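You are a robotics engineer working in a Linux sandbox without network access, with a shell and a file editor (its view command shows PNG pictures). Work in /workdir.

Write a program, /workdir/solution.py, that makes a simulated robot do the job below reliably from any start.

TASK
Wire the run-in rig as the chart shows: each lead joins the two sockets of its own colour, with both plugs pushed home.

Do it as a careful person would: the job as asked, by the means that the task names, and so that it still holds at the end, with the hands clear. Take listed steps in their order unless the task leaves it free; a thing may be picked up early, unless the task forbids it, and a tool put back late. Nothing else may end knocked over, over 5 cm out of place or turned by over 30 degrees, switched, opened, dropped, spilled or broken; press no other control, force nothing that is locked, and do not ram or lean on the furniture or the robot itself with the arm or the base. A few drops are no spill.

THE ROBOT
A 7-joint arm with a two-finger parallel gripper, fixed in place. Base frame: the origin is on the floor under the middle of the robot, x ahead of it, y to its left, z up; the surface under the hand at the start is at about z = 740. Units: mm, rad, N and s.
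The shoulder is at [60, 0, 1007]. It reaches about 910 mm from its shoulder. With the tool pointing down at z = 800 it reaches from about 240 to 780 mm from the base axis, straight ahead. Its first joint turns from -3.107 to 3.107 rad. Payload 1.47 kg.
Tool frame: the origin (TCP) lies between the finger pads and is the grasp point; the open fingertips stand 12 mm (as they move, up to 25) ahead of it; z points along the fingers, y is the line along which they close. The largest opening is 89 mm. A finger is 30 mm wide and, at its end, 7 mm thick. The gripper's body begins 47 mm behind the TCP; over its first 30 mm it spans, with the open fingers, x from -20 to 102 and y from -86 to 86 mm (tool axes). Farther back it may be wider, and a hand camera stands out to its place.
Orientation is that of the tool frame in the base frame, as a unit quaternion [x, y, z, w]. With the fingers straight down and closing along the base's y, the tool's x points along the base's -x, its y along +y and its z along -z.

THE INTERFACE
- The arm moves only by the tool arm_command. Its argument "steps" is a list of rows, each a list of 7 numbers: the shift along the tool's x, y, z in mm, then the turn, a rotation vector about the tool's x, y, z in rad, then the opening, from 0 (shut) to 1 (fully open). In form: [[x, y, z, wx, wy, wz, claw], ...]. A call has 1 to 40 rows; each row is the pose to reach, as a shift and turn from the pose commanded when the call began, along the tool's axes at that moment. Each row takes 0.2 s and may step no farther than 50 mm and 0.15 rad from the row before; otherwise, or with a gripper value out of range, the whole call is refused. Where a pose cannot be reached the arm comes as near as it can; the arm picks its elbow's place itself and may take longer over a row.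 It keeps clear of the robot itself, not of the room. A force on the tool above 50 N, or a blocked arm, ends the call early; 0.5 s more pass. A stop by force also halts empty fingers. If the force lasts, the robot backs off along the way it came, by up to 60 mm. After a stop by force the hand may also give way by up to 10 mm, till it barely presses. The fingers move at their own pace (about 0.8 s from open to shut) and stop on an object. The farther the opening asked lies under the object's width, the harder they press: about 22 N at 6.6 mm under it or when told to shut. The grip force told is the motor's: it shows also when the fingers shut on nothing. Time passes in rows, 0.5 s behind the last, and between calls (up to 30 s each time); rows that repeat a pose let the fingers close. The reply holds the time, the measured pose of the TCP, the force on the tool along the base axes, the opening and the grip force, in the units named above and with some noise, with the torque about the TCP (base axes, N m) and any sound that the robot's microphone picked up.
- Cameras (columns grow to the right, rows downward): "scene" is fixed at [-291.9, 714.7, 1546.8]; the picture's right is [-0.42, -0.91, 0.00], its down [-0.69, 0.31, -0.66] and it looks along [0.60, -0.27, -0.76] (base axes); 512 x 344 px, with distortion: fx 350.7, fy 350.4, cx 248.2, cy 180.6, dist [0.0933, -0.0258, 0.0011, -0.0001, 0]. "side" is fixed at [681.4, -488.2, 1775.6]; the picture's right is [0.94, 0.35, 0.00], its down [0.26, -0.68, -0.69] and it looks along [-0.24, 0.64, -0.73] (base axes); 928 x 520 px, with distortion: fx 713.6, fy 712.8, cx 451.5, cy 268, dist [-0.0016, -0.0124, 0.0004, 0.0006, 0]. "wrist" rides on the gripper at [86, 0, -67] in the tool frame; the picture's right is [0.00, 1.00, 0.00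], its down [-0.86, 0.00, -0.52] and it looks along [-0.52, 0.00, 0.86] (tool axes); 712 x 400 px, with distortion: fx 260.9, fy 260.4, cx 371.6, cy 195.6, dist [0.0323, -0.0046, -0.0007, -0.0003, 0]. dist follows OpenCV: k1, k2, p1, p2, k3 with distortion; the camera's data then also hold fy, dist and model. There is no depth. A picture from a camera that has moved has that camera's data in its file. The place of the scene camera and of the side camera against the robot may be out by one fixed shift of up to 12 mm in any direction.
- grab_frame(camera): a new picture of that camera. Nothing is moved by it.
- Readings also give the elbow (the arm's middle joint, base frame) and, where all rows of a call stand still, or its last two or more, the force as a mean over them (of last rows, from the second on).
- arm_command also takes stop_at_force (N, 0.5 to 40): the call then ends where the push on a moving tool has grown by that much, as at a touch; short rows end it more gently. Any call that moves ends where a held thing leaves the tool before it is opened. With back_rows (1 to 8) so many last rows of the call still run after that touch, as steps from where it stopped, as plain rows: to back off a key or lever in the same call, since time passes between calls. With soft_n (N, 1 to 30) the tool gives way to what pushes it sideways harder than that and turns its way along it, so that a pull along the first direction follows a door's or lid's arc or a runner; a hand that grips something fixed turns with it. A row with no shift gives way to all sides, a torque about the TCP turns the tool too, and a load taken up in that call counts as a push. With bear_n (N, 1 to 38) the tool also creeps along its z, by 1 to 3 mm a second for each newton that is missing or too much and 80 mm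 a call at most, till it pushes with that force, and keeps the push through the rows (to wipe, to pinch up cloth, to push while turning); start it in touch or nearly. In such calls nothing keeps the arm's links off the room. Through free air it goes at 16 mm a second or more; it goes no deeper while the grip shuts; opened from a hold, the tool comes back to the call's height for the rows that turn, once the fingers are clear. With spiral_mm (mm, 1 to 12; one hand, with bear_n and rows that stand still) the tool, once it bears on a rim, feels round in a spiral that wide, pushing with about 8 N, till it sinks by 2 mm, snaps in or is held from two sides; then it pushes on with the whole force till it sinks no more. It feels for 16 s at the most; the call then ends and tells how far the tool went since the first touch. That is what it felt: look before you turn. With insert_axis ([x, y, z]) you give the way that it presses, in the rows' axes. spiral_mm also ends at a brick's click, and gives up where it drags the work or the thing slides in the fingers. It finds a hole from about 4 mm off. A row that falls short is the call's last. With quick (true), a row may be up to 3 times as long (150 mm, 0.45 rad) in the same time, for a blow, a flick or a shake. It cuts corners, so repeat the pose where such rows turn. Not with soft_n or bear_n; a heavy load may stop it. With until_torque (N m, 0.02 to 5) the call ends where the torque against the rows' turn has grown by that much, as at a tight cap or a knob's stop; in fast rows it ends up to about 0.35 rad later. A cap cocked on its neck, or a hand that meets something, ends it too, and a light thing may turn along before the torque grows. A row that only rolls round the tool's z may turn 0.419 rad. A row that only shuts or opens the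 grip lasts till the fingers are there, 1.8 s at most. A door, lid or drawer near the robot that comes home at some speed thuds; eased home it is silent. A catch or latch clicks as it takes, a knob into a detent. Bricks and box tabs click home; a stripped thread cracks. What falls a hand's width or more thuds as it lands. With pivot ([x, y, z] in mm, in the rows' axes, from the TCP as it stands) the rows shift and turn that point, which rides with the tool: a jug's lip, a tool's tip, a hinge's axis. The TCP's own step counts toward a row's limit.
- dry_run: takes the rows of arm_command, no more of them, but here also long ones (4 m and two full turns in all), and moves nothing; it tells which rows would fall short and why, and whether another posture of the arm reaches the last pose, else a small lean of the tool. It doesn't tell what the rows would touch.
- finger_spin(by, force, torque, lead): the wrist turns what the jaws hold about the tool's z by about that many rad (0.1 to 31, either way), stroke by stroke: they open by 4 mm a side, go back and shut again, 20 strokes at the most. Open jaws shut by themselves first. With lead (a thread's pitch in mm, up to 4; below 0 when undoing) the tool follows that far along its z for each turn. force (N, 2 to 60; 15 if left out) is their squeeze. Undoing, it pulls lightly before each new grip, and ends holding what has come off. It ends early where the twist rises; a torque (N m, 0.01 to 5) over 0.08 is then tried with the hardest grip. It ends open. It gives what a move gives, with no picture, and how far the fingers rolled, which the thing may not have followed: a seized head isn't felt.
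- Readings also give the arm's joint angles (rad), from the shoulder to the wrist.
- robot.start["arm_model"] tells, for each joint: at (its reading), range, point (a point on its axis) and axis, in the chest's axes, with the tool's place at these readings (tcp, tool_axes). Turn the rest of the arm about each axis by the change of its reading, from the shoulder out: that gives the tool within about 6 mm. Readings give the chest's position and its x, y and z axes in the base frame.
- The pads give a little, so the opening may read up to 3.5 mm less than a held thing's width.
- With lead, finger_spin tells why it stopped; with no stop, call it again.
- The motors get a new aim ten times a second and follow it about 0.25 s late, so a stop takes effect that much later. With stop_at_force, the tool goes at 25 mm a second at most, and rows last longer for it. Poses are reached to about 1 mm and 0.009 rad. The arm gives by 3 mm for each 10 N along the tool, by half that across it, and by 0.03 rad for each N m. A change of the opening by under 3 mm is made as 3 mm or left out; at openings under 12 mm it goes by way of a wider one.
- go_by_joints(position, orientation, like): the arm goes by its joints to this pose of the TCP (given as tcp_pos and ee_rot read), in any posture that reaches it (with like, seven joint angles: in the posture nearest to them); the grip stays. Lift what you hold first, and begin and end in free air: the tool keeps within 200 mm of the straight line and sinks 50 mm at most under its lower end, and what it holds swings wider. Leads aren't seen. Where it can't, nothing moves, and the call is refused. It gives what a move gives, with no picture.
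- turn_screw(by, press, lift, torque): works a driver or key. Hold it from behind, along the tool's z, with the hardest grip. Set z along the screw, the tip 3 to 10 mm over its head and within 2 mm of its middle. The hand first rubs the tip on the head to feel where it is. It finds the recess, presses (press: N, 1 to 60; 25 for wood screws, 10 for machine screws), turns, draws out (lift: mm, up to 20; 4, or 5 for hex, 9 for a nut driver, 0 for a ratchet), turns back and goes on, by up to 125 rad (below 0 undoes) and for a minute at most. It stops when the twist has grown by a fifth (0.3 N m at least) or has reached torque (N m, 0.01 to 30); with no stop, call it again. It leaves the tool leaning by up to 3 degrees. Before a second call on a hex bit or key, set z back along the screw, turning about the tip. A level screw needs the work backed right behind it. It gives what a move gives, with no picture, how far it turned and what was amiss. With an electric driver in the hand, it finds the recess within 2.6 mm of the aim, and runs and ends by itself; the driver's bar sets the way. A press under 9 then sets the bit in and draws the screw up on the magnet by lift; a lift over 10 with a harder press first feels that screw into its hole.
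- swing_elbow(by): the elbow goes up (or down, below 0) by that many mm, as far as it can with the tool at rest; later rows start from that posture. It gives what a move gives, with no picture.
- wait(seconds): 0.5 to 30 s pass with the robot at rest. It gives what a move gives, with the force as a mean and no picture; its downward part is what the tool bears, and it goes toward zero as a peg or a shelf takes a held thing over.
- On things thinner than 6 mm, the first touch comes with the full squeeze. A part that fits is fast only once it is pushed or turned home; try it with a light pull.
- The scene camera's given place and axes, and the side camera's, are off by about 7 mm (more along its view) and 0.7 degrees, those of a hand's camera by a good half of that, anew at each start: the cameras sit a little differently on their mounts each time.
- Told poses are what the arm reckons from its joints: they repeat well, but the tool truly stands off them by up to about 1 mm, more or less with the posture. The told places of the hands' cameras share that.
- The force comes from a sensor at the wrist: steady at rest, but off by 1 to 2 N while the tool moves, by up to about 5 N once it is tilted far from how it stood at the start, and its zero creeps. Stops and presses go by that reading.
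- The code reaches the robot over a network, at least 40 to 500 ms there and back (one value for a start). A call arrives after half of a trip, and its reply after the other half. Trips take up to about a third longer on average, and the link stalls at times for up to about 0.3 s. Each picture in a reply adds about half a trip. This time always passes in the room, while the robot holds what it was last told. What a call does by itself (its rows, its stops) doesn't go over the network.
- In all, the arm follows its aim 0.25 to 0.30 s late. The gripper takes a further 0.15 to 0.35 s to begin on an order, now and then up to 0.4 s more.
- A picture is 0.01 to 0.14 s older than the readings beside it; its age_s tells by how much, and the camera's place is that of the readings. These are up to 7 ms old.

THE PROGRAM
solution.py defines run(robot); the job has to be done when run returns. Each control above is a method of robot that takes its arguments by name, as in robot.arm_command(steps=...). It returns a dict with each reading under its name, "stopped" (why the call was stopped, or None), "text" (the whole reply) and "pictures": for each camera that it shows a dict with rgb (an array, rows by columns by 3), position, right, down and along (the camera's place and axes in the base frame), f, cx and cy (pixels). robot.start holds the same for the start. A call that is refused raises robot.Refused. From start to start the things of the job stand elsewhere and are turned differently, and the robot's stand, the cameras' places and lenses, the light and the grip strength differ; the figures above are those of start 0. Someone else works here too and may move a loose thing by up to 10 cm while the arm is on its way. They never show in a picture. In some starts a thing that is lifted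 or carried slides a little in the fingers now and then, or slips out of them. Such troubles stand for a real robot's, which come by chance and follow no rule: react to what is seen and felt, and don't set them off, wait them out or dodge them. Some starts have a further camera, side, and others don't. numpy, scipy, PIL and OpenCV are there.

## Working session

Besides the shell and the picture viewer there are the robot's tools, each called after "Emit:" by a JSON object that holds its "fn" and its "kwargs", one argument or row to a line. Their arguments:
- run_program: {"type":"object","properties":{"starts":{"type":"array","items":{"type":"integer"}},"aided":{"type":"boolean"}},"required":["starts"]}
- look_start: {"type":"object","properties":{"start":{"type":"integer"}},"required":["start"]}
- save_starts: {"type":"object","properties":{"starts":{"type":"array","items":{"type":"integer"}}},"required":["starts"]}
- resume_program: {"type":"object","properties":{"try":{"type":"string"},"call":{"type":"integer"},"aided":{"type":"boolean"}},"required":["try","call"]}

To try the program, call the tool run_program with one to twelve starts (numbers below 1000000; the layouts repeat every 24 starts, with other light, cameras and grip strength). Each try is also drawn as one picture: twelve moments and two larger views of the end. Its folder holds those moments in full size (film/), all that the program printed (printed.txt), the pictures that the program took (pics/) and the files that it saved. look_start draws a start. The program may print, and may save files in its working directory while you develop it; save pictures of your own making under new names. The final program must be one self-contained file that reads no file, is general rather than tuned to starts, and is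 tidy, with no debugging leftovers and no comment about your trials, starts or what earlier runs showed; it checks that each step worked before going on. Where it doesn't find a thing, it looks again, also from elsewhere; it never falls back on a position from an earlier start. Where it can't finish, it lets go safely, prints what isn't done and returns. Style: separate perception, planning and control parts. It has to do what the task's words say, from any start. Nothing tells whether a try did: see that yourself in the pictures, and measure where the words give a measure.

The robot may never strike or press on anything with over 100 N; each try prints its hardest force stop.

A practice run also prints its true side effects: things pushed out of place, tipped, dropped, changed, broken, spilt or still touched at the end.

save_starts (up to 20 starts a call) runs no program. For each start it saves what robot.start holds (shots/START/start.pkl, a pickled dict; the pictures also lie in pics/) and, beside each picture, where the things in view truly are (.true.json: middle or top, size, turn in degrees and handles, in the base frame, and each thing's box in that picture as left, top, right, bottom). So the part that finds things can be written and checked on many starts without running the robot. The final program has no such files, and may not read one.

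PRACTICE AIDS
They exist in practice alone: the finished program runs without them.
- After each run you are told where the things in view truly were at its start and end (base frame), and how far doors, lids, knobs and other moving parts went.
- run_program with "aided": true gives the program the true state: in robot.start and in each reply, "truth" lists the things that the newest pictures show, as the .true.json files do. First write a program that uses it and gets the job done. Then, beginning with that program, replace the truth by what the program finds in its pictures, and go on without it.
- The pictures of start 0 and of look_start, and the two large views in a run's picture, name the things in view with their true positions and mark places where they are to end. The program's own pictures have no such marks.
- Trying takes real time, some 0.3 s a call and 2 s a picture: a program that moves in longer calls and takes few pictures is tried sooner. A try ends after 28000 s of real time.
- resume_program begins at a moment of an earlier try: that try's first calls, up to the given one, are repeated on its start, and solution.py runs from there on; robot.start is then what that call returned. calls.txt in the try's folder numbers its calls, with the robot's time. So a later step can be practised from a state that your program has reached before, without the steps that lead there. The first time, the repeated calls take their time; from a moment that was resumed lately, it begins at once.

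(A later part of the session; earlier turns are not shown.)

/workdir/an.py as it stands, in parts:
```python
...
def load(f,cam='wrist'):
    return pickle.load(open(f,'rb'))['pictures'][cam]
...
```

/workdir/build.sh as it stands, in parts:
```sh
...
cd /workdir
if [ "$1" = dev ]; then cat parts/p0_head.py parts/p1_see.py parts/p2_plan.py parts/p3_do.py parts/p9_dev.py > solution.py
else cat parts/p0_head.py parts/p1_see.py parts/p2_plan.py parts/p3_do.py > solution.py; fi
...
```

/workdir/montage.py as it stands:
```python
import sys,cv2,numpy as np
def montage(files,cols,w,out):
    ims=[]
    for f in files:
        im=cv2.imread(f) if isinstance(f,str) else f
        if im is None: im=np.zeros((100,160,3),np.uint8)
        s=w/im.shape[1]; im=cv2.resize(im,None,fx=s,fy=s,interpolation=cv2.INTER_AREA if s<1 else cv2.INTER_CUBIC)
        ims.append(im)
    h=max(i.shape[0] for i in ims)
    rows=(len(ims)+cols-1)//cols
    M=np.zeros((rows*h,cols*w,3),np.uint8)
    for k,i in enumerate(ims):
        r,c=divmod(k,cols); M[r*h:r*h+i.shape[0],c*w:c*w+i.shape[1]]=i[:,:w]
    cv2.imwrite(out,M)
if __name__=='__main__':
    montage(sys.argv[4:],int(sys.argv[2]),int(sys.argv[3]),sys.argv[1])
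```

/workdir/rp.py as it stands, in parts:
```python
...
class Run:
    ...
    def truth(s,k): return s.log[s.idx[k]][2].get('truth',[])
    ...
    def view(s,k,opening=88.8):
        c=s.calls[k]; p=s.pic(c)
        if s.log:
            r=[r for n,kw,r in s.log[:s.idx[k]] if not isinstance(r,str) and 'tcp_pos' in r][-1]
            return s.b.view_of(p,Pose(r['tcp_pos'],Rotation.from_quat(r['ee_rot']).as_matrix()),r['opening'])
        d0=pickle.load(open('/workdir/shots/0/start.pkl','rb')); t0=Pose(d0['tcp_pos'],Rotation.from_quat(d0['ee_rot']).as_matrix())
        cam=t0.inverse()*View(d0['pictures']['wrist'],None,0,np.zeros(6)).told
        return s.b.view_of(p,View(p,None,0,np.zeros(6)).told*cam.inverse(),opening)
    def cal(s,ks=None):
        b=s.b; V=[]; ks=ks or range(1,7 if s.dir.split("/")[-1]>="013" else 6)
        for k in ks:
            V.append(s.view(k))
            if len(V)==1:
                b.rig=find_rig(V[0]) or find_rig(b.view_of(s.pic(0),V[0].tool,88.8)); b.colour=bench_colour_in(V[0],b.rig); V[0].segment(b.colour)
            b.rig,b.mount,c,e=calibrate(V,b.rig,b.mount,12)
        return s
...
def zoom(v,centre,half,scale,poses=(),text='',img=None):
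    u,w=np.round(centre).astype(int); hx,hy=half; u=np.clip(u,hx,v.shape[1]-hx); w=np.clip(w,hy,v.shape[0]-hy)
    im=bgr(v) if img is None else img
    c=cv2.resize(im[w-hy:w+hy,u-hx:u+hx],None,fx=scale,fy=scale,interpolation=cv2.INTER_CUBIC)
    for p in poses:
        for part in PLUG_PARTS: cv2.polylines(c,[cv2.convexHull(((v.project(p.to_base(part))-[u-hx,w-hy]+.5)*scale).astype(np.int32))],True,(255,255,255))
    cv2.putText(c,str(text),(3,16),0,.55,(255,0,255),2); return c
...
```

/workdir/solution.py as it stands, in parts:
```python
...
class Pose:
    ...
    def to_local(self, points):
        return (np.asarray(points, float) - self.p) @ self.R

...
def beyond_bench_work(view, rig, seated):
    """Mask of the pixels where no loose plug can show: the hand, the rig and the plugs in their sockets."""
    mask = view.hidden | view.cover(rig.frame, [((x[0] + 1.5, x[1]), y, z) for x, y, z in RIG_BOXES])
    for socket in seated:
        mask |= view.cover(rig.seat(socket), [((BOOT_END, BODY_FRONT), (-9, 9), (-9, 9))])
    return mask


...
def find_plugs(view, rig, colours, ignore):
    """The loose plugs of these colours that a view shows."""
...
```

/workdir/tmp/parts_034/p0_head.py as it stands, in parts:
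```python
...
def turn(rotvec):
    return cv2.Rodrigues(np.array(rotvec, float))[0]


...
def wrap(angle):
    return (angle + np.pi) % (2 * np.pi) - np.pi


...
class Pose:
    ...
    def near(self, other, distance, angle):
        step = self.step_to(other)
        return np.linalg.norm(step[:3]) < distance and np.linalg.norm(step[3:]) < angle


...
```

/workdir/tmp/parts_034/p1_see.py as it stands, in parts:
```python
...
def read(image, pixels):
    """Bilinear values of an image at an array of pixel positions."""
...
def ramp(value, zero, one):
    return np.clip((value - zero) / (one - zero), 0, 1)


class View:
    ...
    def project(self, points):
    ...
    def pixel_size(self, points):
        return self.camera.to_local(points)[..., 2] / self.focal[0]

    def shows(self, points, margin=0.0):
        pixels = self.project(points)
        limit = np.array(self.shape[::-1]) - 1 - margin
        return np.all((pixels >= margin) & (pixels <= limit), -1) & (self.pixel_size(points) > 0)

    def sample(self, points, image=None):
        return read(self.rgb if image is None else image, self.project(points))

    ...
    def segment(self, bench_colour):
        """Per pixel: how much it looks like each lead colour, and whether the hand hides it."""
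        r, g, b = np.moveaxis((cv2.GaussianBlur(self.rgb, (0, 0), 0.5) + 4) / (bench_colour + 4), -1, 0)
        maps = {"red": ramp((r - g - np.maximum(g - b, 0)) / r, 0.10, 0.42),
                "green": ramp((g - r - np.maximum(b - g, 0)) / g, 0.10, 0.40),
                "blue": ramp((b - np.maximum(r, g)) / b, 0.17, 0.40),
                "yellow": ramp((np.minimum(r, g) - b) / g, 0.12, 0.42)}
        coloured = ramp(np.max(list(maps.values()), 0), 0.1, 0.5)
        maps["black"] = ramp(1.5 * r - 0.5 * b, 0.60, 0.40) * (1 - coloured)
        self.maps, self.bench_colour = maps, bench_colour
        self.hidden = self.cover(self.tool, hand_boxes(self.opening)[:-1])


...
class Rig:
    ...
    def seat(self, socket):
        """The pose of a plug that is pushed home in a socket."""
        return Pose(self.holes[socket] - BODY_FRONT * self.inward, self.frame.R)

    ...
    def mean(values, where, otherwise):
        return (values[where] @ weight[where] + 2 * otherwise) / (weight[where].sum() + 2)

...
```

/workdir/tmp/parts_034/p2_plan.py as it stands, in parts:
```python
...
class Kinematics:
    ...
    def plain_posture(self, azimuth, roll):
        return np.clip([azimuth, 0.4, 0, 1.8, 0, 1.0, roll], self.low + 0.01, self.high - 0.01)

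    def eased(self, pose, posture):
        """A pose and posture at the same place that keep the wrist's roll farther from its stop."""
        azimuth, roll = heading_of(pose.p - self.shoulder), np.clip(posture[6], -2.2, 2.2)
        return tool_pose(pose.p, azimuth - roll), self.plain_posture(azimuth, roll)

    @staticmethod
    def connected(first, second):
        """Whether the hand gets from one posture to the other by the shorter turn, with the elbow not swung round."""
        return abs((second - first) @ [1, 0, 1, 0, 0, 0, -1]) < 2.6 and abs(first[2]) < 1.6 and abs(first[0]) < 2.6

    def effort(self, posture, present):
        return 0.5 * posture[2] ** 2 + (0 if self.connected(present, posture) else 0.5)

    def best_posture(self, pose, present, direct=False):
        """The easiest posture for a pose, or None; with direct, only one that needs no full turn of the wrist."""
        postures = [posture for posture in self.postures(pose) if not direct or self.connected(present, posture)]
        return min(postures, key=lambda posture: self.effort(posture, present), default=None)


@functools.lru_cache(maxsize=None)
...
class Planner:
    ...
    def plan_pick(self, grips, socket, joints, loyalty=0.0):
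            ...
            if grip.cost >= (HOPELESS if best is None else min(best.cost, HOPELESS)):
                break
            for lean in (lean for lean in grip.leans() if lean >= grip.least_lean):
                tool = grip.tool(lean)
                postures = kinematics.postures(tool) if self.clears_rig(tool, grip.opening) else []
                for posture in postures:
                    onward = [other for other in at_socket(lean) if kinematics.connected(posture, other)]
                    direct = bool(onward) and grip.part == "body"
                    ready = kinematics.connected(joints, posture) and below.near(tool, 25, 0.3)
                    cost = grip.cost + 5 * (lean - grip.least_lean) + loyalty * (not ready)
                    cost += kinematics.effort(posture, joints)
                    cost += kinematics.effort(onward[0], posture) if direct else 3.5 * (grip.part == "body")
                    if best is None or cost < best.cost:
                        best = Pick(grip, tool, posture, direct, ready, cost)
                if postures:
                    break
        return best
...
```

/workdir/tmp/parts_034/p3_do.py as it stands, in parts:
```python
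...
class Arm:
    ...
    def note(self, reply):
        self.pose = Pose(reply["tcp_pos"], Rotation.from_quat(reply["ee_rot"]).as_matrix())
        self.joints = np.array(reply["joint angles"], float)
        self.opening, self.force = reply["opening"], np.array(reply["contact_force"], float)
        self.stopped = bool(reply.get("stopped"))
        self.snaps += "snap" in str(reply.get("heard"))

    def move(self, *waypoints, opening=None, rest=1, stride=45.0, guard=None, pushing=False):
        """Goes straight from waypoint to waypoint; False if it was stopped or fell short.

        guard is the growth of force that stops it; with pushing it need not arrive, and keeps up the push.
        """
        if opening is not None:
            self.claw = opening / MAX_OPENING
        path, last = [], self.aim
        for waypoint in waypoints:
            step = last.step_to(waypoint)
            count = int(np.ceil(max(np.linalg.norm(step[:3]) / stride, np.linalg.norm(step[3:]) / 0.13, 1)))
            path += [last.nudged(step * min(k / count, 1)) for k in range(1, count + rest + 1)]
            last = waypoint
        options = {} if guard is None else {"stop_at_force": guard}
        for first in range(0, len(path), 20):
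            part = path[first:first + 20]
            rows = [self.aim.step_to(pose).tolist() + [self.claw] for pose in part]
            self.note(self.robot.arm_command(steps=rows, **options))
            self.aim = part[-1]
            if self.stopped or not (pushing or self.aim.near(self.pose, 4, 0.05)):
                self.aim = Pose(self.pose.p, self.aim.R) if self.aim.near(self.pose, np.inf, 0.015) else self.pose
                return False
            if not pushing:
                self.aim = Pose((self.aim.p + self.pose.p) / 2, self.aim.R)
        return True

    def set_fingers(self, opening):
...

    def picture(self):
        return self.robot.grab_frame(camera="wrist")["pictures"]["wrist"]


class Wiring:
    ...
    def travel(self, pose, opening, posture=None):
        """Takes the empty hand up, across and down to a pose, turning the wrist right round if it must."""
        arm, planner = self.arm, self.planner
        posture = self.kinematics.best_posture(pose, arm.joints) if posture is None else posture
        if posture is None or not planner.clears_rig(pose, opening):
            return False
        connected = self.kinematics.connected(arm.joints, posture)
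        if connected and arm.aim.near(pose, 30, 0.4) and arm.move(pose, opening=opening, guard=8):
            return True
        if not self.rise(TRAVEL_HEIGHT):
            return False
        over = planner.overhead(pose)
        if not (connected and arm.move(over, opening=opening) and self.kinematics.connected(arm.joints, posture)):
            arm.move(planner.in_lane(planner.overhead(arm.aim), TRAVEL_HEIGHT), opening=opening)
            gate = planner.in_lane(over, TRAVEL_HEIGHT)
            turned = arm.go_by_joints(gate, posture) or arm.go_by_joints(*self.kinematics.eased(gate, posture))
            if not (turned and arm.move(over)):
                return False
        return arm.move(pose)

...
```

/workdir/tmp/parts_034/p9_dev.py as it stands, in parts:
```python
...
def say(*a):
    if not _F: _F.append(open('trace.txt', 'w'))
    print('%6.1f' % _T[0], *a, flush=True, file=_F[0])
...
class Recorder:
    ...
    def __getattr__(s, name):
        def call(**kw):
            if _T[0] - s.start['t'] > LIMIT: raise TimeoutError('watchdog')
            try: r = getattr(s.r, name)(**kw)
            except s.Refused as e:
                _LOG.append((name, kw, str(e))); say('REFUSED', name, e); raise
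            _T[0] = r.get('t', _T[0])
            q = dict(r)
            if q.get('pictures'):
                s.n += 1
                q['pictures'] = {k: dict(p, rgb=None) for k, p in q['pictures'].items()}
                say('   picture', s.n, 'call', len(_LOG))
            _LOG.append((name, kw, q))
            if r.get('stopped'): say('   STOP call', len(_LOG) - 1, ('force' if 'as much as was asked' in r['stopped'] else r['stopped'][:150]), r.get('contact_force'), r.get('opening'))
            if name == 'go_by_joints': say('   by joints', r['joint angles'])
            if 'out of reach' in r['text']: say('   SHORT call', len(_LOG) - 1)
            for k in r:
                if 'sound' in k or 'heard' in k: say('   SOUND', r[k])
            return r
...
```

View /workdir/tmp/m.png

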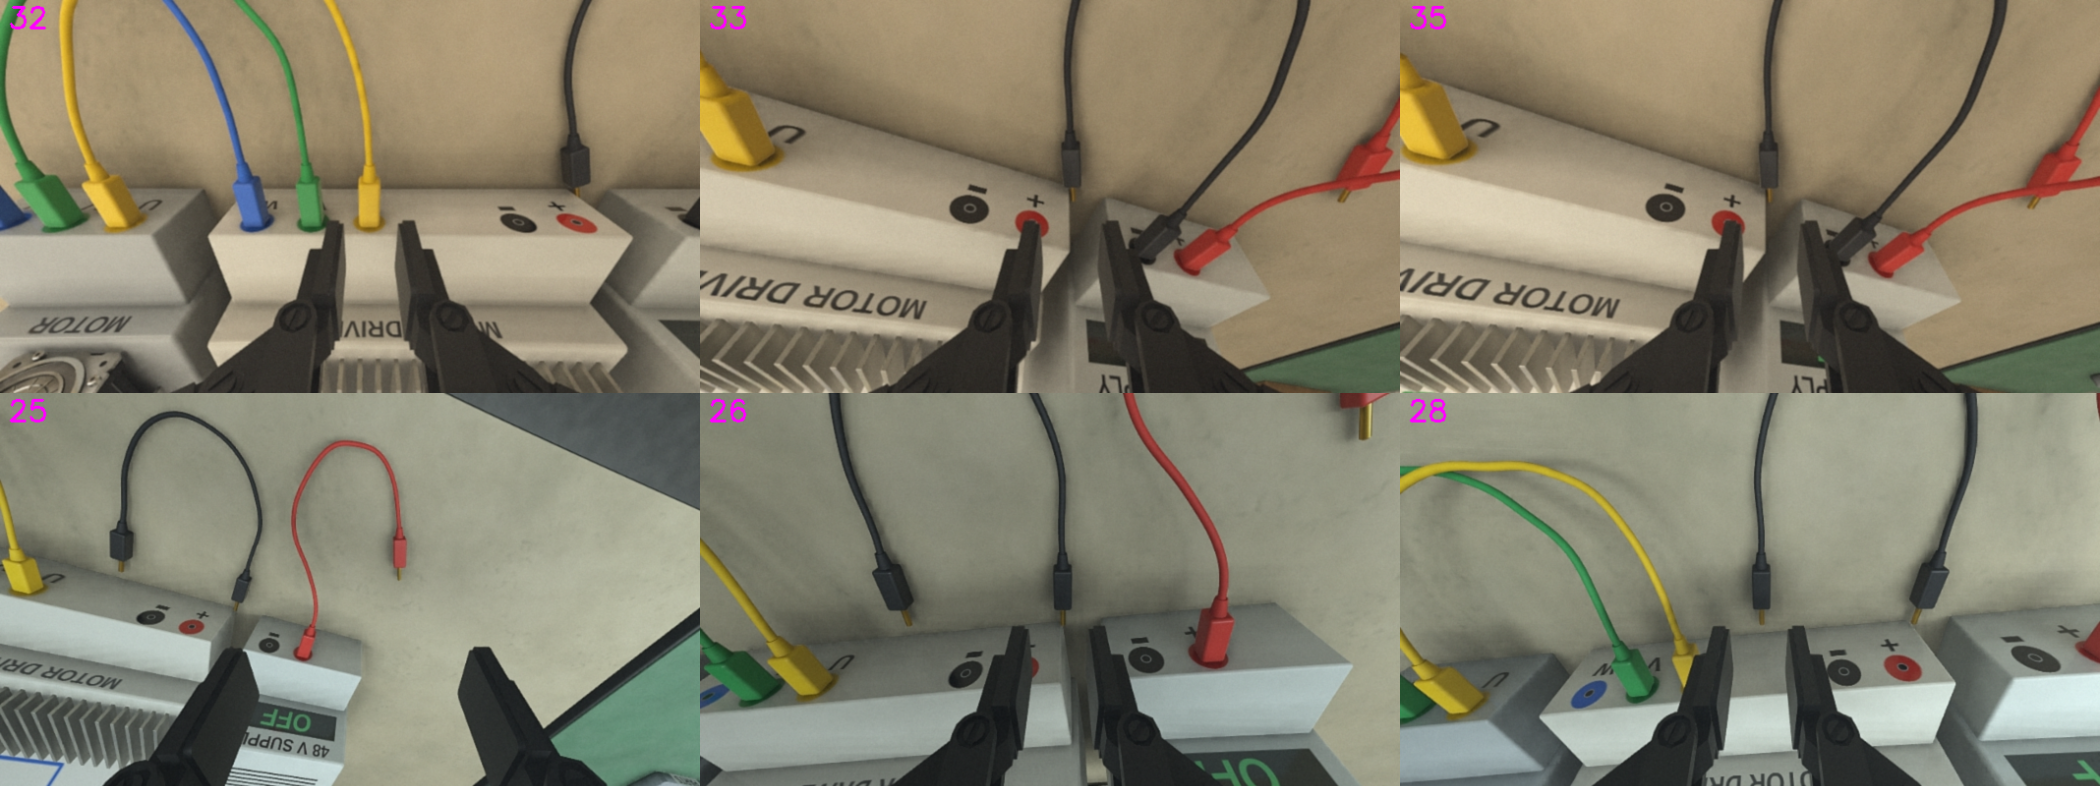

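```bash
cd /workdir && cat rp.py; cat > t_blk.py <<'EOF'
import sys; from rp import *
import solution as S, cv2
tiles=[]
for name,k,seated in (('035_start494',33,[0,1,4,5,6,7,8,9]),('035_start494',35,[0,1,4,5,6,7,8,9]),('035_start494',32,[0,1,4,5,6,7,8,9]),('035_start500',26,[0,4,5]),('035_start500',28,[0,4,5])):
    r=Run(name); r.cal(); v=r.view(k)
    ig=S.beyond_bench_work(v,r.rig,seated)
    pl=S.find_plugs(v,r.rig,['black'],ig)
    print(name,k,[(r.rig.frame.to_local(p.pose.p).round(1),round(p.trust,2)) for p in pl])
    m=np.dstack([v.maps['black'],v.maps['yellow'],ig*0.5])*255
    x0=(300 if k!=32 else 500)
    t=np.vstack([v.rgb[110:260,x0:x0+150],m[110:260,x0:x0+150]])
    tiles.append(cv2.resize(t.astype(np.uint8),None,fx=2.6,fy=2.6,interpolation=cv2.INTER_NEAREST))
cv2.imwrite('tmp/m.png',np.hstack(tiles)[...,::-1])
EOF
python3 t_blk.py
```

```text
"""Helpers to look at recorded runs."""
import pickle,sys,re,glob
exec(''.join(open(f'/workdir/parts/{p}.py').read() for p in ('p0_head','p1_see','p2_plan','p3_do')))
from montage import montage
np.set_printoptions(precision=2,suppress=True,linewidth=200)
import json,os
class Run:
    def __init__(s,name):
        s.dir=f'/workdir/runs/{name}'; s.b=Bench()
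        s.calls=[None]+sorted(int(os.path.basename(f).split('_')[0]) for f in glob.glob(s.dir+'/pics/*_wrist.png'))[1:]
        s.log=pickle.load(open(s.dir+'/log.pkl','rb')) if os.path.exists(s.dir+'/log.pkl') else None
        s.idx=[0]+[i for i,(a,_,_) in enumerate(s.log) if a=='grab_frame'] if s.log else None
    def truth(s,k): return s.log[s.idx[k]][2].get('truth',[])
    def pic(s,call):
        f=s.dir+'/pics/%03d_wrist'%call; return dict(json.load(open(f+'.json')),rgb=cv2.imread(f+'.png')[:,:,::-1])
    def view(s,k,opening=88.8):
        c=s.calls[k]; p=s.pic(c)
        if s.log:
            r=[r for n,kw,r in s.log[:s.idx[k]] if not isinstance(r,str) and 'tcp_pos' in r][-1]
            return s.b.view_of(p,Pose(r['tcp_pos'],Rotation.from_quat(r['ee_rot']).as_matrix()),r['opening'])
        d0=pickle.load(open('/workdir/shots/0/start.pkl','rb')); t0=Pose(d0['tcp_pos'],Rotation.from_quat(d0['ee_rot']).as_matrix())
        cam=t0.inverse()*View(d0['pictures']['wrist'],None,0,np.zeros(6)).told
        return s.b.view_of(p,View(p,None,0,np.zeros(6)).told*cam.inverse(),opening)
    def cal(s,ks=None):
        b=s.b; V=[]; ks=ks or range(1,7 if s.dir.split("/")[-1]>="013" else 6)
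        for k in ks:
            V.append(s.view(k))
            if len(V)==1:
                b.rig=find_rig(V[0]) or find_rig(b.view_of(s.pic(0),V[0].tool,88.8)); b.colour=bench_colour_in(V[0],b.rig); V[0].segment(b.colour)
            b.rig,b.mount,c,e=calibrate(V,b.rig,b.mount,12)
        return s
def bgr(v): return v.rgb[:,:,::-1].clip(0,255).astype(np.uint8).copy()
def zoom(v,centre,half,scale,poses=(),text='',img=None):
    u,w=np.round(centre).astype(int); hx,hy=half; u=np.clip(u,hx,v.shape[1]-hx); w=np.clip(w,hy,v.shape[0]-hy)
    im=bgr(v) if img is None else img
    c=cv2.resize(im[w-hy:w+hy,u-hx:u+hx],None,fx=scale,fy=scale,interpolation=cv2.INTER_CUBIC)
    for p in poses:
        for part in PLUG_PARTS: cv2.polylines(c,[cv2.convexHull(((v.project(p.to_base(part))-[u-hx,w-hy]+.5)*scale).astype(np.int32))],True,(255,255,255))
    cv2.putText(c,str(text),(3,16),0,.55,(255,0,255),2); return c
def sheet(run,ks,cols=3,w=530):
    ims=[]
    for k in ks:
        im=bgr(run.view(k)); cv2.putText(im,str(k),(8,28),0,1,(255,0,255),2); ims.append(im)
    montage(ims,cols,w,'/workdir/tmp/m.png')Traceback (most recent call last):
  File "/workdir/t_blk.py", line 6, in <module>
    ig=S.beyond_bench_work(v,r.rig,seated)
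                             ^^^^^
AttributeError: 'Run' object has no attribute 'rig'
```

```bash
cd /workdir && sed -i 's/r\.rig/r.b.rig/g; s/S\.beyond/beyond/; s/S\.find/find/; s/import solution as S, cv2/import cv2/' t_blk.py && python3 t_blk.py
```

```text
035_start494 33 []
035_start494 35 [(array([-19.5, 144.5,   6.6]), 0.54)]
035_start494 32 [(array([-19. , 143.6,   6.9]), 0.6)]
035_start500 26 [(array([-44.7,  41.8,   6.4]), 0.69)]
035_start500 28 [(array([-44.1,  40.2,   7.1]), 0.88), (array([-32. , 154.9,   7.1]), 0.91)]
```

View /workdir/tmp/m.png

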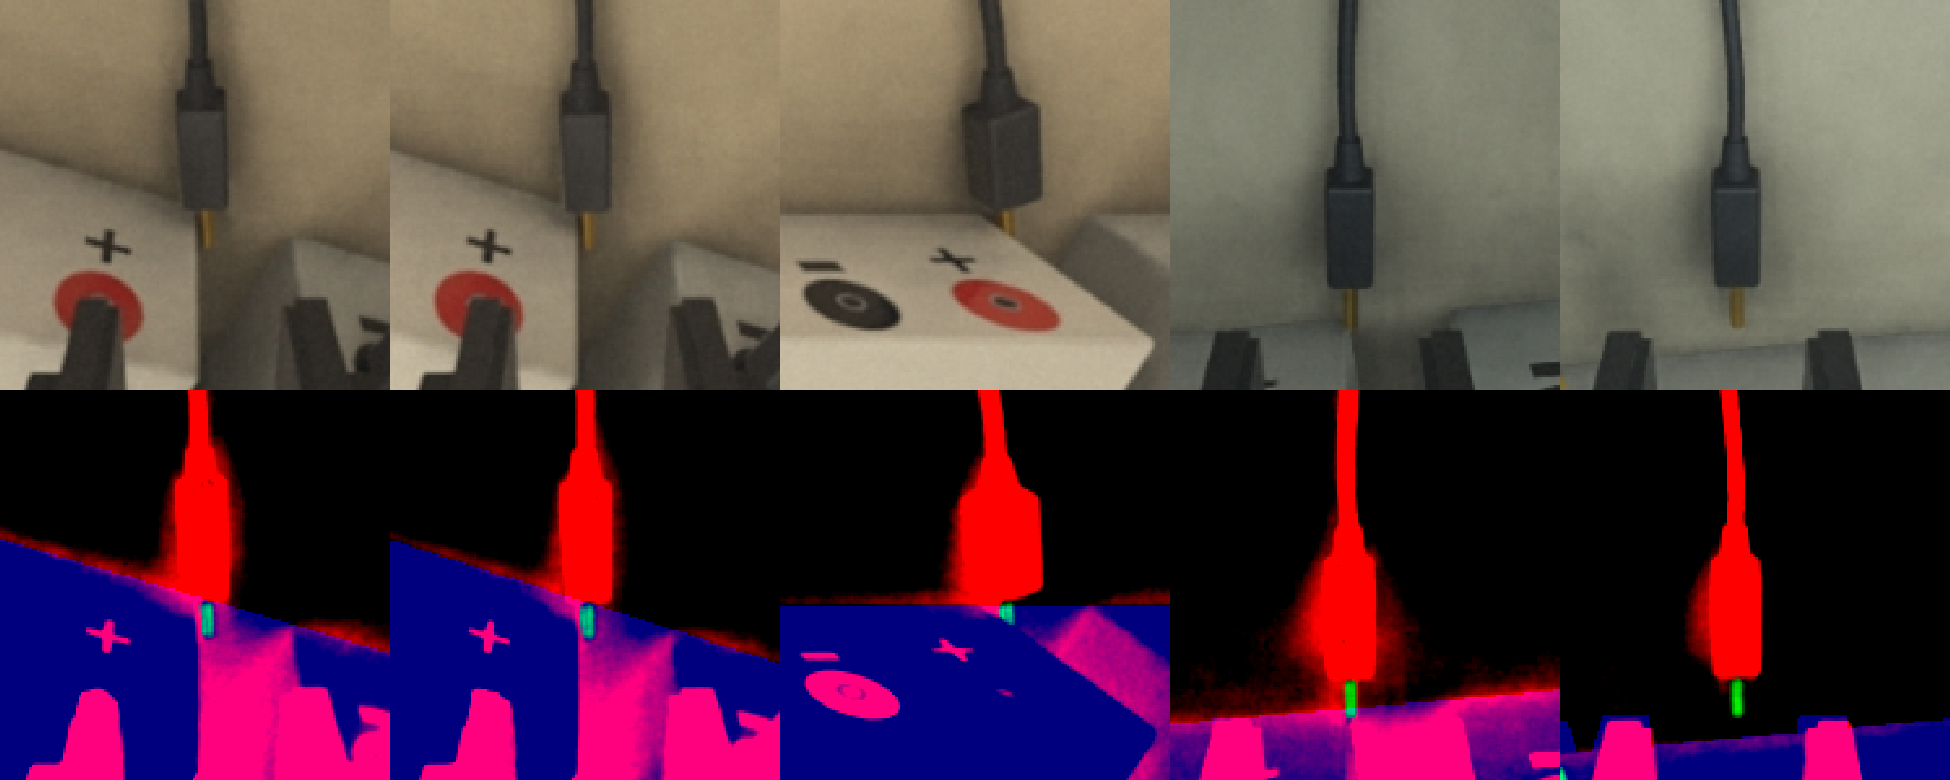

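```bash
cd /workdir && ls t_*.py; ls runs | cut -d_ -f1 | uniq -c | tr '\n' ' '; nproc; python3 - <<'EOF'
from rp import *
r=Run('034_start324'); print(r.truth(7)[:3])
EOF
```

```text
t_blk.py
t_block.py
t_body.py
t_body2.py
t_body3.py
t_cal2.py
t_calerr.py
t_calls.py
t_carve.py
t_crowd.py
t_g.py
t_gap.py
t_gap2.py
t_gap3.py
t_gap4.py
t_gap5.py
t_gapdata.py
t_grasps.py
t_hand.py
t_joints.py
t_lay.py
t_loop.py
t_miss.py
t_moved.py
t_order.py
t_pin.py
t_plan.py
t_raw.py
t_s.py
t_see.py
t_see2.py
t_short.py
t_slot.py
t_sock.py
t_states.py
t_stats.py
t_tr.py
t_tug.py
t_why.py
      1 002       1 003       3 004       1 005       1 006       1 007       2 008       6 009       1 010       8 011      12 012       1 013       1 014       8 015       1 016       1 017       1 018       1 019       8 020       8 021       6 022       6 023       8 024       4 025       8 026       8 027       8 028       1 029       1 030       1 031       1 032       8 033       8 034       8 035       8 036       1 037 2
[{'name': 'red lead', 'centre': [174.0, 376.0, 743.0], 'corners': [[260.0, 399.0, 746.0], [164.0, 464.0, 746.0], [123.0, 370.0, 742.0], [194.0, 326.0, 742.0]], 'top_z': 746.0}, {'name': 'red plug', 'centre': [179.0, 487.0, 746.0], 'size': [13.0, 13.0, 60.0], 'yaw': -34.0, 'tilt': 90, 'foot_top_z': [740.0, 753.0]}, {'name': 'red plug', 'centre': [276.0, 423.0, 746.0], 'size': [13.0, 13.0, 60.0], 'yaw': -34.0, 'tilt': 90, 'foot_top_z': [740.0, 753.0]}]
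```

```bash
cd /workdir && cat > t_blk2.py <<'EOF'
import sys; from rp import *
import cv2
def variants(v):
    r, g, b = np.moveaxis((cv2.GaussianBlur(v.rgb, (0, 0), 0.5) + 4) / (v.bench_colour + 4), -1, 0)
    coloured = ramp(np.max([v.maps[c] for c in ('red','green','blue','yellow')], 0), 0.1, 0.5)
    x=(1.5*r-0.5*b).astype(np.float32)
    sm=cv2.GaussianBlur(r.astype(np.float32),(0,0),2)
    out={'old':ramp(x,.6,.4)}
    sh=np.clip(cv2.morphologyEx(sm,cv2.MORPH_CLOSE,np.ones((61,61))),0.75,1)
    out['c61']=ramp(x/sh,.6,.4)
    out['c61l']=ramp(x/sh,.55,.38)
    out['low']=ramp(x,.52,.34)
    return {k:m*(1-coloured) for k,m in out.items()}
res=[]
names=sorted(os.path.basename(d) for d in glob.glob('runs/02[678]_*')+glob.glob('runs/03[34]_*'))[int(sys.argv[1])::2]
for name in names:
    try: r=Run(name).cal()
    except Exception as e: print(name,e); continue
    rig=r.b.rig
    for k in range(1,len(r.calls)):
        T=r.truth(k)
        tp=[np.array(t['centre']) for t in T if t['name']=='black plug' and t['centre'][2]<749 and t.get('tilt',90)>80]
        if not tp: continue
        v=r.view(k)
        seated=[s for s in range(10) if any(t['name'].endswith('plug') and np.linalg.norm(np.array(t['centre'])-rig.seat(s).p)<8 for t in T)]
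        ig=beyond_bench_work(v,rig,seated)
        vis=[p for p in tp if v.shows(p,30) and v.sample(p,ig)<0.1 and v.pixel_size(p)<1.6]
        if not vis: continue
        for key,m in variants(v).items():
            v.maps['black']=m
            pl=find_plugs(v,rig,['black'],ig)
            for p in vis:
                q=[x for x in pl if np.linalg.norm(x.pose.p-p)<6]
                res.append((key,name,k,'hit',q[0].trust if q else 0,np.linalg.norm((q[0].pose.p-p)[:2]) if q else np.nan,float(v.pixel_size(p)),rig.frame.to_local(p)[0]))
            for x in pl:
                if all(np.linalg.norm(x.pose.p-p)>=6 for p in tp): res.append((key,name,k,'false',x.trust,0,x.pixel_size,0))
    pickle.dump(res,open(f'tmp/blk{sys.argv[1]}.pkl','wb'))
EOF
(OMP_NUM_THREADS=1 python3 t_blk2.py 0 > tmp/b0.txt 2>&1 &) ; OMP_NUM_THREADS=1 timeout 560 python3 t_blk2.py 1; ls -la tmp/blk*.pkl
```

```text
-rw-r--r-- 1 agent agent 27560 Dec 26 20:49 tmp/blk0.pkl
-rw-r--r-- 1 agent agent 34764 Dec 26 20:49 tmp/blk1.pkl
```

```bash
cd /workdir; cat tmp/b0.txt; pgrep -f t_blk2; cat > t_blk3.py <<'EOF'
import pickle,numpy as np
R=pickle.load(open('tmp/blk0.pkl','rb'))+pickle.load(open('tmp/blk1.pkl','rb'))
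print(len({r[1] for r in R}),'runs')
for key in dict.fromkeys(r[0] for r in R):
    H=[r for r in R if r[0]==key and r[3]=='hit']; F=[r for r in R if r[0]==key and r[3]=='false']
    s=np.array([r[4] for r in H]); e=np.array([r[5] for r in H]); near=np.array([r[7]>-60 for r in H])
    print(key,len(H),'missed',(s==0).sum(),'<.7',(s<.7).sum(),'<.85',(s<.85).sum(),'mean %.3f'%s.mean(),'near',near.sum(),'%.3f'%s[near].mean(),'err %.2f %.2f'%(np.nanmean(e),np.nanpercentile(e,95)),'false',len(F),[round(f[4],2) for f in F])
EOF
python3 t_blk3.py
```

```text
12256
12 runs
old 228 missed 26 <.7 29 <.85 57 mean 0.811 near 8 0.934 err 1.69 2.95 false 0 []
c61 228 missed 25 <.7 29 <.85 53 mean 0.823 near 8 0.958 err 1.49 2.51 false 2 [0.54, 0.54]
c61l 228 missed 23 <.7 33 <.85 67 mean 0.810 near 8 0.941 err 1.41 2.35 false 3 [0.55, 0.53, 0.57]
low 228 missed 23 <.7 45 <.85 95 mean 0.783 near 8 0.956 err 1.46 2.53 false 1 [0.52]
```

```bash
cd /workdir && cat > t_blk4.py <<'EOF'
exec(open('t_blk2.py').read().split('res=[]')[0])
for name,ks,seated in (('035_start494',(32,33,34,35),[0,1,4,5,6,7,8,9]),('035_start500',(24,25,26,27,28),[0,4,5])):
  r=Run(name); r.cal()
  for k in ks:
    v=r.view(k); ig=beyond_bench_work(v,r.b.rig,seated)
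    for key,m in variants(v).items():
        v.maps['black']=m
        print(name,k,key,[(r.b.rig.frame.to_local(p.pose.p).round(1).tolist(),round(np.degrees(wrap(p.pose.heading-r.b.rig.heading))),round(p.trust,2)) for p in find_plugs(v,r.b.rig,['black'],ig)])
EOF
python3 t_blk4.py; python3 t_blk3.py; python3 - <<'EOF'
import pickle
R=pickle.load(open('/workdir/tmp/blk0.pkl','rb'))+pickle.load(open('/workdir/tmp/blk1.pkl','rb'))
print([r[:3] for r in R if r[3]=='false' and r[0]=='c61'])
print([(r[1][4:],r[2],round(r[6],2)) for r in R if r[3]=='hit' and r[0]=='c61' and r[4]==0])
EOF
```

```text
035_start494 32 old [([-19.0, 143.6, 6.9], 21, 0.6)]
035_start494 32 c61 [([-19.8, 144.1, 6.8], 23, 0.76)]
035_start494 32 c61l [([-19.8, 144.4, 6.7], 23, 0.72)]
035_start494 32 low [([-19.8, 144.1, 6.8], 23, 0.75)]
035_start494 33 old []
035_start494 33 c61 [([-19.7, 144.8, 6.4], 24, 0.7)]
035_start494 33 c61l [([-19.8, 144.8, 6.3], 24, 0.68)]
035_start494 33 low [([-19.4, 144.8, 6.6], 23, 0.68)]
035_start494 34 old [([-19.5, 144.7, 6.5], 23, 0.7)]
035_start494 34 c61 [([-19.5, 144.7, 6.5], 23, 0.71)]
035_start494 34 c61l [([-19.7, 144.7, 6.5], 23, 0.72)]
035_start494 34 low [([-19.8, 144.6, 6.5], 23, 0.7)]
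035_start494 35 old [([-19.5, 144.5, 6.6], 22, 0.54)]
035_start494 35 c61 [([-20.0, 144.7, 6.4], 24, 0.7)]
035_start494 35 c61l [([-20.1, 144.7, 6.3], 24, 0.67)]
035_start494 35 low [([-20.0, 144.7, 6.6], 24, 0.7)]
035_start500 24 old [([-31.6, 156.1, 6.5], -6, 0.87), ([-44.8, 41.8, 7.5], -7, 0.89)]
035_start500 24 c61 [([-32.1, 155.9, 6.9], -6, 0.98), ([-44.6, 40.8, 6.9], -5, 0.94)]
035_start500 24 c61l [([-32.0, 155.8, 6.7], -6, 0.97), ([-44.5, 40.5, 6.7], -5, 0.94)]
035_start500 24 low [([-31.7, 155.9, 6.9], -6, 0.96), ([-44.4, 40.7, 6.8], -6, 0.94)]
035_start500 25 old [([-31.2, 154.3, 6.6], -6, 0.98), ([-44.7, 39.3, 6.6], -7, 0.98)]
035_start500 25 c61 [([-31.3, 154.2, 6.6], -6, 0.98), ([-44.7, 39.1, 6.6], -6, 0.98)]
035_start500 25 c61l [([-31.3, 154.2, 6.6], -7, 0.95), ([-44.7, 39.1, 6.5], -6, 0.97)]
035_start500 25 low [([-31.3, 154.2, 6.6], -7, 0.97), ([-44.5, 39.1, 6.6], -6, 0.98)]
035_start500 26 old [([-44.7, 41.8, 6.4], -8, 0.69)]
035_start500 26 c61 [([-31.3, 155.5, 6.9], -6, 0.95), ([-44.7, 41.0, 7.0], -6, 0.95)]
035_start500 26 c61l [([-31.3, 155.5, 6.9], -6, 0.98), ([-44.5, 40.8, 6.9], -6, 0.97)]
035_start500 26 low [([-31.2, 155.2, 6.8], -7, 0.82), ([-44.8, 41.4, 7.2], -7, 0.88)]
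035_start500 27 old [([-44.3, 39.4, 6.5], -7, 0.99), ([-31.4, 154.9, 6.6], -6, 0.92)]
035_start500 27 c61 [([-44.3, 39.3, 6.5], -7, 0.94), ([-31.4, 154.9, 6.6], -6, 0.92)]
035_start500 27 c61l [([-44.3, 39.2, 6.5], -7, 0.94), ([-31.5, 155.0, 6.5], -6, 0.92)]
035_start500 27 low [([-44.2, 39.3, 6.5], -7, 0.94), ([-31.5, 155.0, 6.5], -6, 0.9)]
035_start500 28 old [([-44.1, 40.2, 7.1], -7, 0.88), ([-32.0, 154.9, 7.1], -7, 0.91)]
035_start500 28 c61 [([-44.0, 40.4, 6.8], -6, 0.99), ([-32.0, 155.2, 6.9], -7, 0.94)]
035_start500 28 c61l [([-43.9, 40.4, 6.7], -6, 0.98), ([-31.8, 155.3, 6.8], -7, 0.95)]
035_start500 28 low [([-43.9, 40.3, 6.9], -6, 0.95), ([-31.7, 155.2, 6.9], -7, 0.95)]
12 runs
old 228 missed 26 <.7 29 <.85 57 mean 0.811 near 8 0.934 err 1.69 2.95 false 0 []
c61 228 missed 25 <.7 29 <.85 53 mean 0.823 near 8 0.958 err 1.49 2.51 false 2 [0.54, 0.54]
c61l 228 missed 23 <.7 33 <.85 67 mean 0.810 near 8 0.941 err 1.41 2.35 false 3 [0.55, 0.53, 0.57]
low 228 missed 23 <.7 45 <.85 95 mean 0.783 near 8 0.956 err 1.46 2.53 false 1 [0.52]
[('c61', '026_start241', 26), ('c61', '026_start78', 8)]
[('start145', 22, 0.62), ('start145', 25, 0.62), ('start217', 27, 0.61), ('start217', 28, 0.61), ('start217', 31, 0.61), ('start241', 27, 0.6), ('start241', 28, 0.83), ('start241', 30, 0.6), ('start777001', 29, 0.59), ('start777001', 32, 0.6), ('start224', 10, 0.69), ('start57', 1, 1.55), ('start224', 3, 0.62), ('start224', 10, 0.69), ('start224', 22, 0.6), ('start264', 1, 1.54), ('start264', 4, 0.79), ('start266', 4, 0.7), ('start266', 5, 0.52), ('start266', 13, 0.64), ('start266', 17, 0.63), ('start266', 20, 0.59), ('start266', 26, 0.64), ('start266', 27, 0.64), ('start266', 32, 0.65)]
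```

```bash
cd /workdir && cat > t_blk5.py <<'EOF'
from rp import *
R=pickle.load(open('/workdir/tmp/blk0.pkl','rb'))+pickle.load(open('/workdir/tmp/blk1.pkl','rb'))
M=[r for r in R if r[0]=='c61' and (r[3]=='false' or r[4]==0)]
ims=[];runs={}
for m in M[:30]:
    if m[1] not in runs: runs[m[1]]=Run(m[1]).cal()
    r=runs[m[1]]; v=r.view(m[2])
    tp=[np.array(t['centre']) for t in r.truth(m[2]) if t['name']=='black plug' and t['centre'][2]<749]
    p=min(tp,key=lambda p:abs(v.pixel_size(p)-m[6]))
    ims.append(zoom(v,v.project(p),(60,50),2.5,text=f'{m[1][4:]} {m[2]} {m[3]}'))
montage(ims,6,300,'/workdir/tmp/m.png')
EOF
python3 t_blk5.py; python3 t_blk3.py
```

```text
13 runs
old 256 missed 28 <.7 32 <.85 64 mean 0.815 near 8 0.934 err 1.64 2.87 false 0 []
c61 256 missed 27 <.7 33 <.85 60 mean 0.826 near 8 0.958 err 1.45 2.48 false 2 [0.54, 0.54]
c61l 256 missed 26 <.7 38 <.85 78 mean 0.808 near 8 0.941 err 1.38 2.32 false 3 [0.55, 0.53, 0.57]
low 256 missed 26 <.7 51 <.85 109 mean 0.779 near 8 0.956 err 1.43 2.53 false 1 [0.52]
```

View /workdir/tmp/m.png

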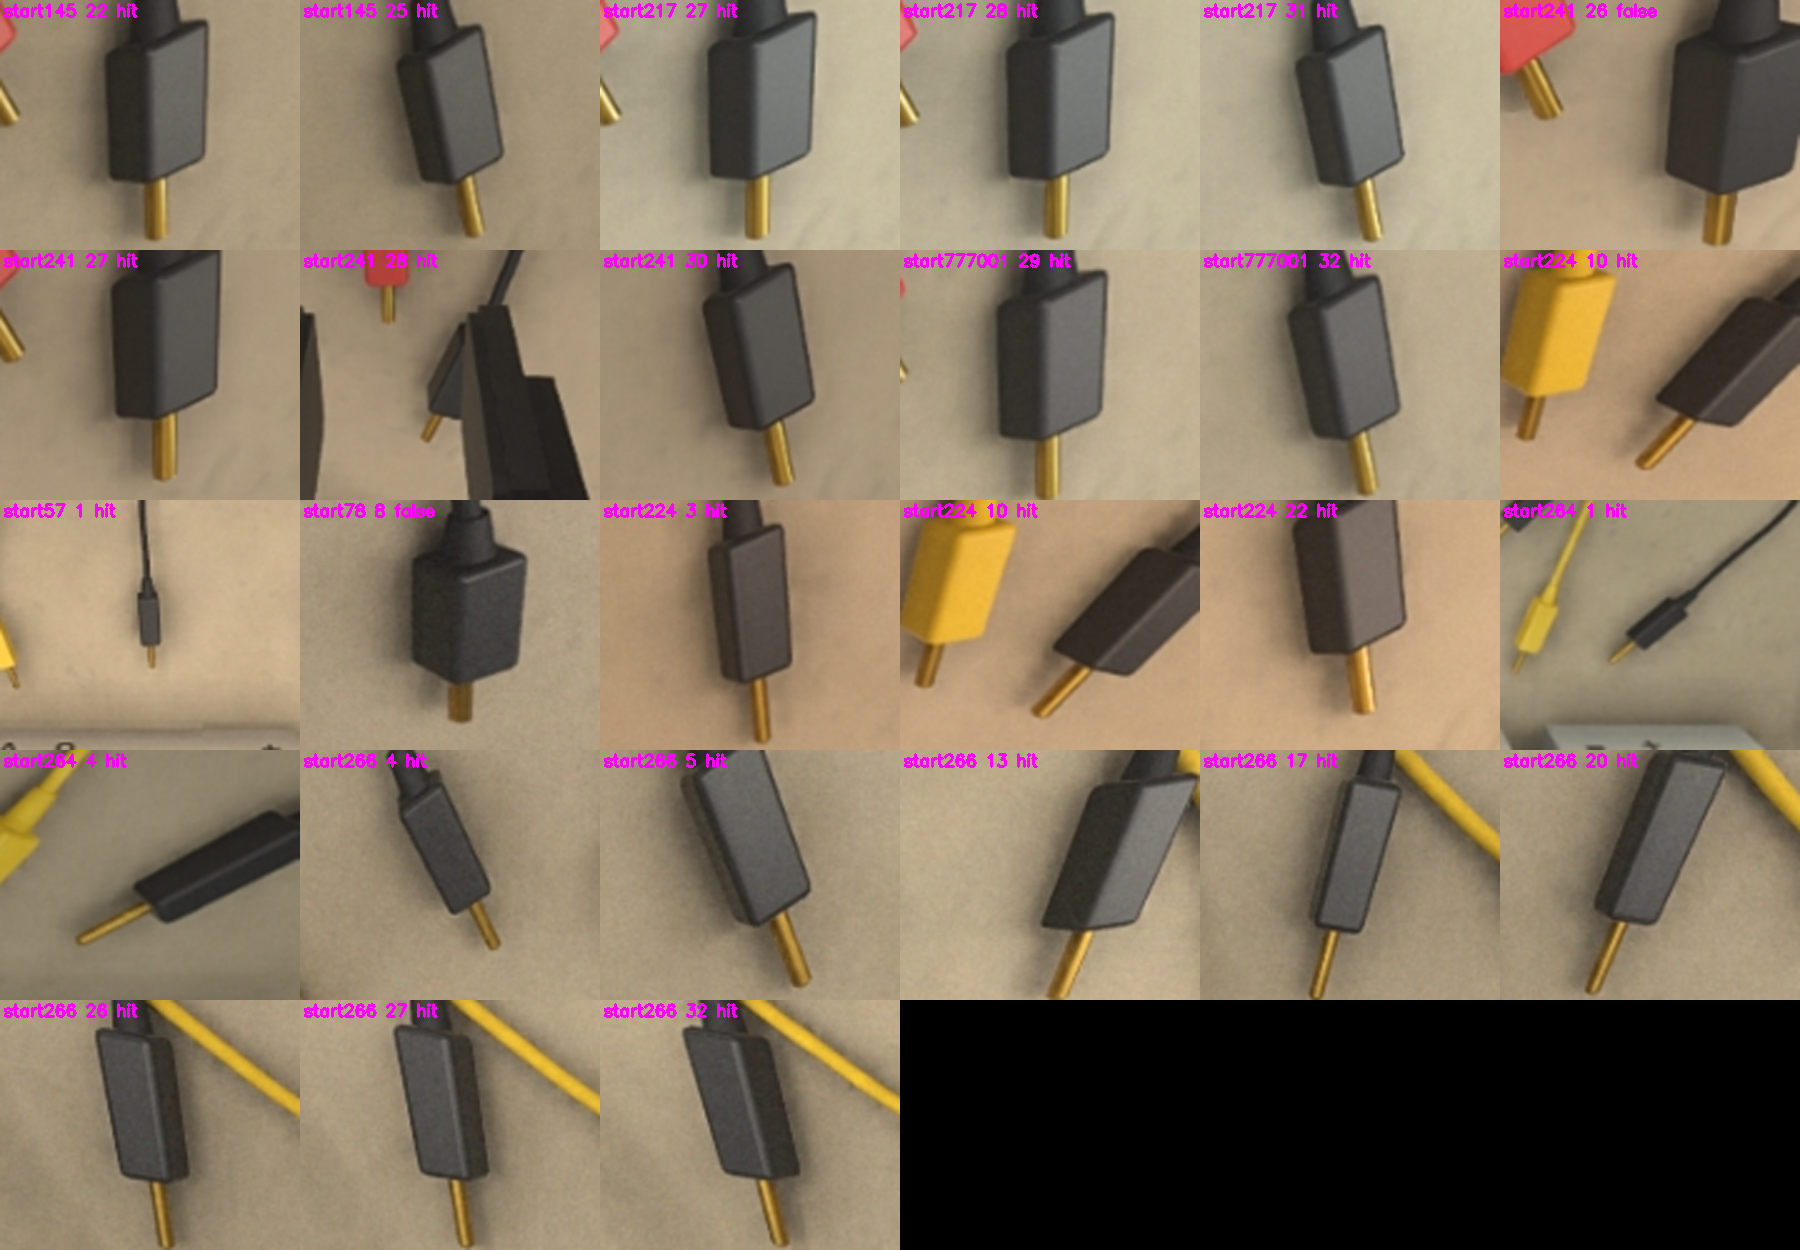

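```bash
cd /workdir && pkill -f t_blk2; python3 - <<'EOF'
def sub(f,a,b):
    s=open(f).read(); assert s.count(a)==1,(f,a,s.count(a)); open(f,'w').write(s.replace(a,b))
sub('parts/p1_see.py','''        maps["black"] = ramp(1.5 * r - 0.5 * b, 0.60, 0.40) * (1 - coloured)
''','''        light = np.clip(ndimage.grey_closing(ndimage.gaussian_filter(r, 2), 61), 0.75, 1)
        maps["black"] = ramp((1.5 * r - 0.5 * b) / light, 0.60, 0.40) * (1 - coloured)
''')
sub('parts/p2_plan.py','''    @staticmethod
    def connected(first, second):
        """Whether the hand gets from one posture to the other by the shorter turn, with the elbow not swung round."""
        return abs((second - first) @ [1, 0, 1, 0, 0, 0, -1]) < 2.6 and abs(first[2]) < 1.6 and abs(first[0]) < 2.6
''','''    @staticmethod
    def same_side(first, second):
        """Whether the hand gets from one posture to the other by the shorter turn."""
        return abs((second - first) @ [1, 0, 1, 0, 0, 0, -1]) < 2.6

    @staticmethod
    def swung(joints):
        """Whether the elbow has gone far round to one side."""
        return abs(joints[2]) > 1.6 or abs(joints[0]) > 2.6

    def connected(self, first, second):
        """Whether a plain move leads from one posture to the other."""
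        return self.same_side(first, second) and not self.swung(first)
''')
sub('parts/p2_plan.py','ready = kinematics.connected(joints, posture) and','ready = kinematics.same_side(joints, posture) and')
sub('parts/p3_do.py','''    def picture(self):''','''    def raise_elbow(self):
        if self.kinematics.swung(self.joints):
            self.note(self.robot.swing_elbow(by=300))

    def picture(self):''')
sub('parts/p3_do.py','''        connected = self.kinematics.connected(arm.joints, posture)
        if connected and arm.aim.near(pose, 30, 0.4) and arm.move(pose, opening=opening, guard=8):
            return True
''','''        near = self.kinematics.same_side(arm.joints, posture) and arm.aim.near(pose, 30, 0.4)
        if near and arm.move(pose, opening=opening, guard=8):
            return True
        connected = self.kinematics.connected(arm.joints, posture)
''')
sub('parts/p3_do.py','''opening=opening) and self.kinematics.connected(arm.joints, posture)):''','''opening=opening) and self.kinematics.same_side(arm.joints, posture)):''')
sub('parts/p3_do.py','''                return False
        return arm.move(pose)
''','''                return False
        arrived = arm.move(pose)
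        arm.raise_elbow()
        return arrived
''')
sub('parts/p9_dev.py','''            if 'out of reach' in r['text']:''','''            if name == 'swing_elbow': say('   ELBOW', _J[0], r['joint angles'])
            elif 'out of reach' in r['text']:''')
sub('parts/p9_dev.py','''            for k in r:
''','''            _J[0] = r.get('joint angles', _J[0])
            for k in r:
''')
sub('parts/p9_dev.py','_F = []\n','_F = []\n_J = [None]\n')
EOF
./build.sh dev; awk 'length>120' parts/p[0-3]*.py; python3 - <<'EOF'
from rp import *
import time
r=Run('035_start500').cal(); t=time.time(); v=r.view(26); print(time.time()-t)
print([(p.trust) for p in find_plugs(v,r.b.rig,['black'],beyond_bench_work(v,r.b.rig,[0,4,5]))])
EOF
```

```text
1915 solution.py
0.12282085418701172
[0.9520354888226432, 0.9505396951649843]
```

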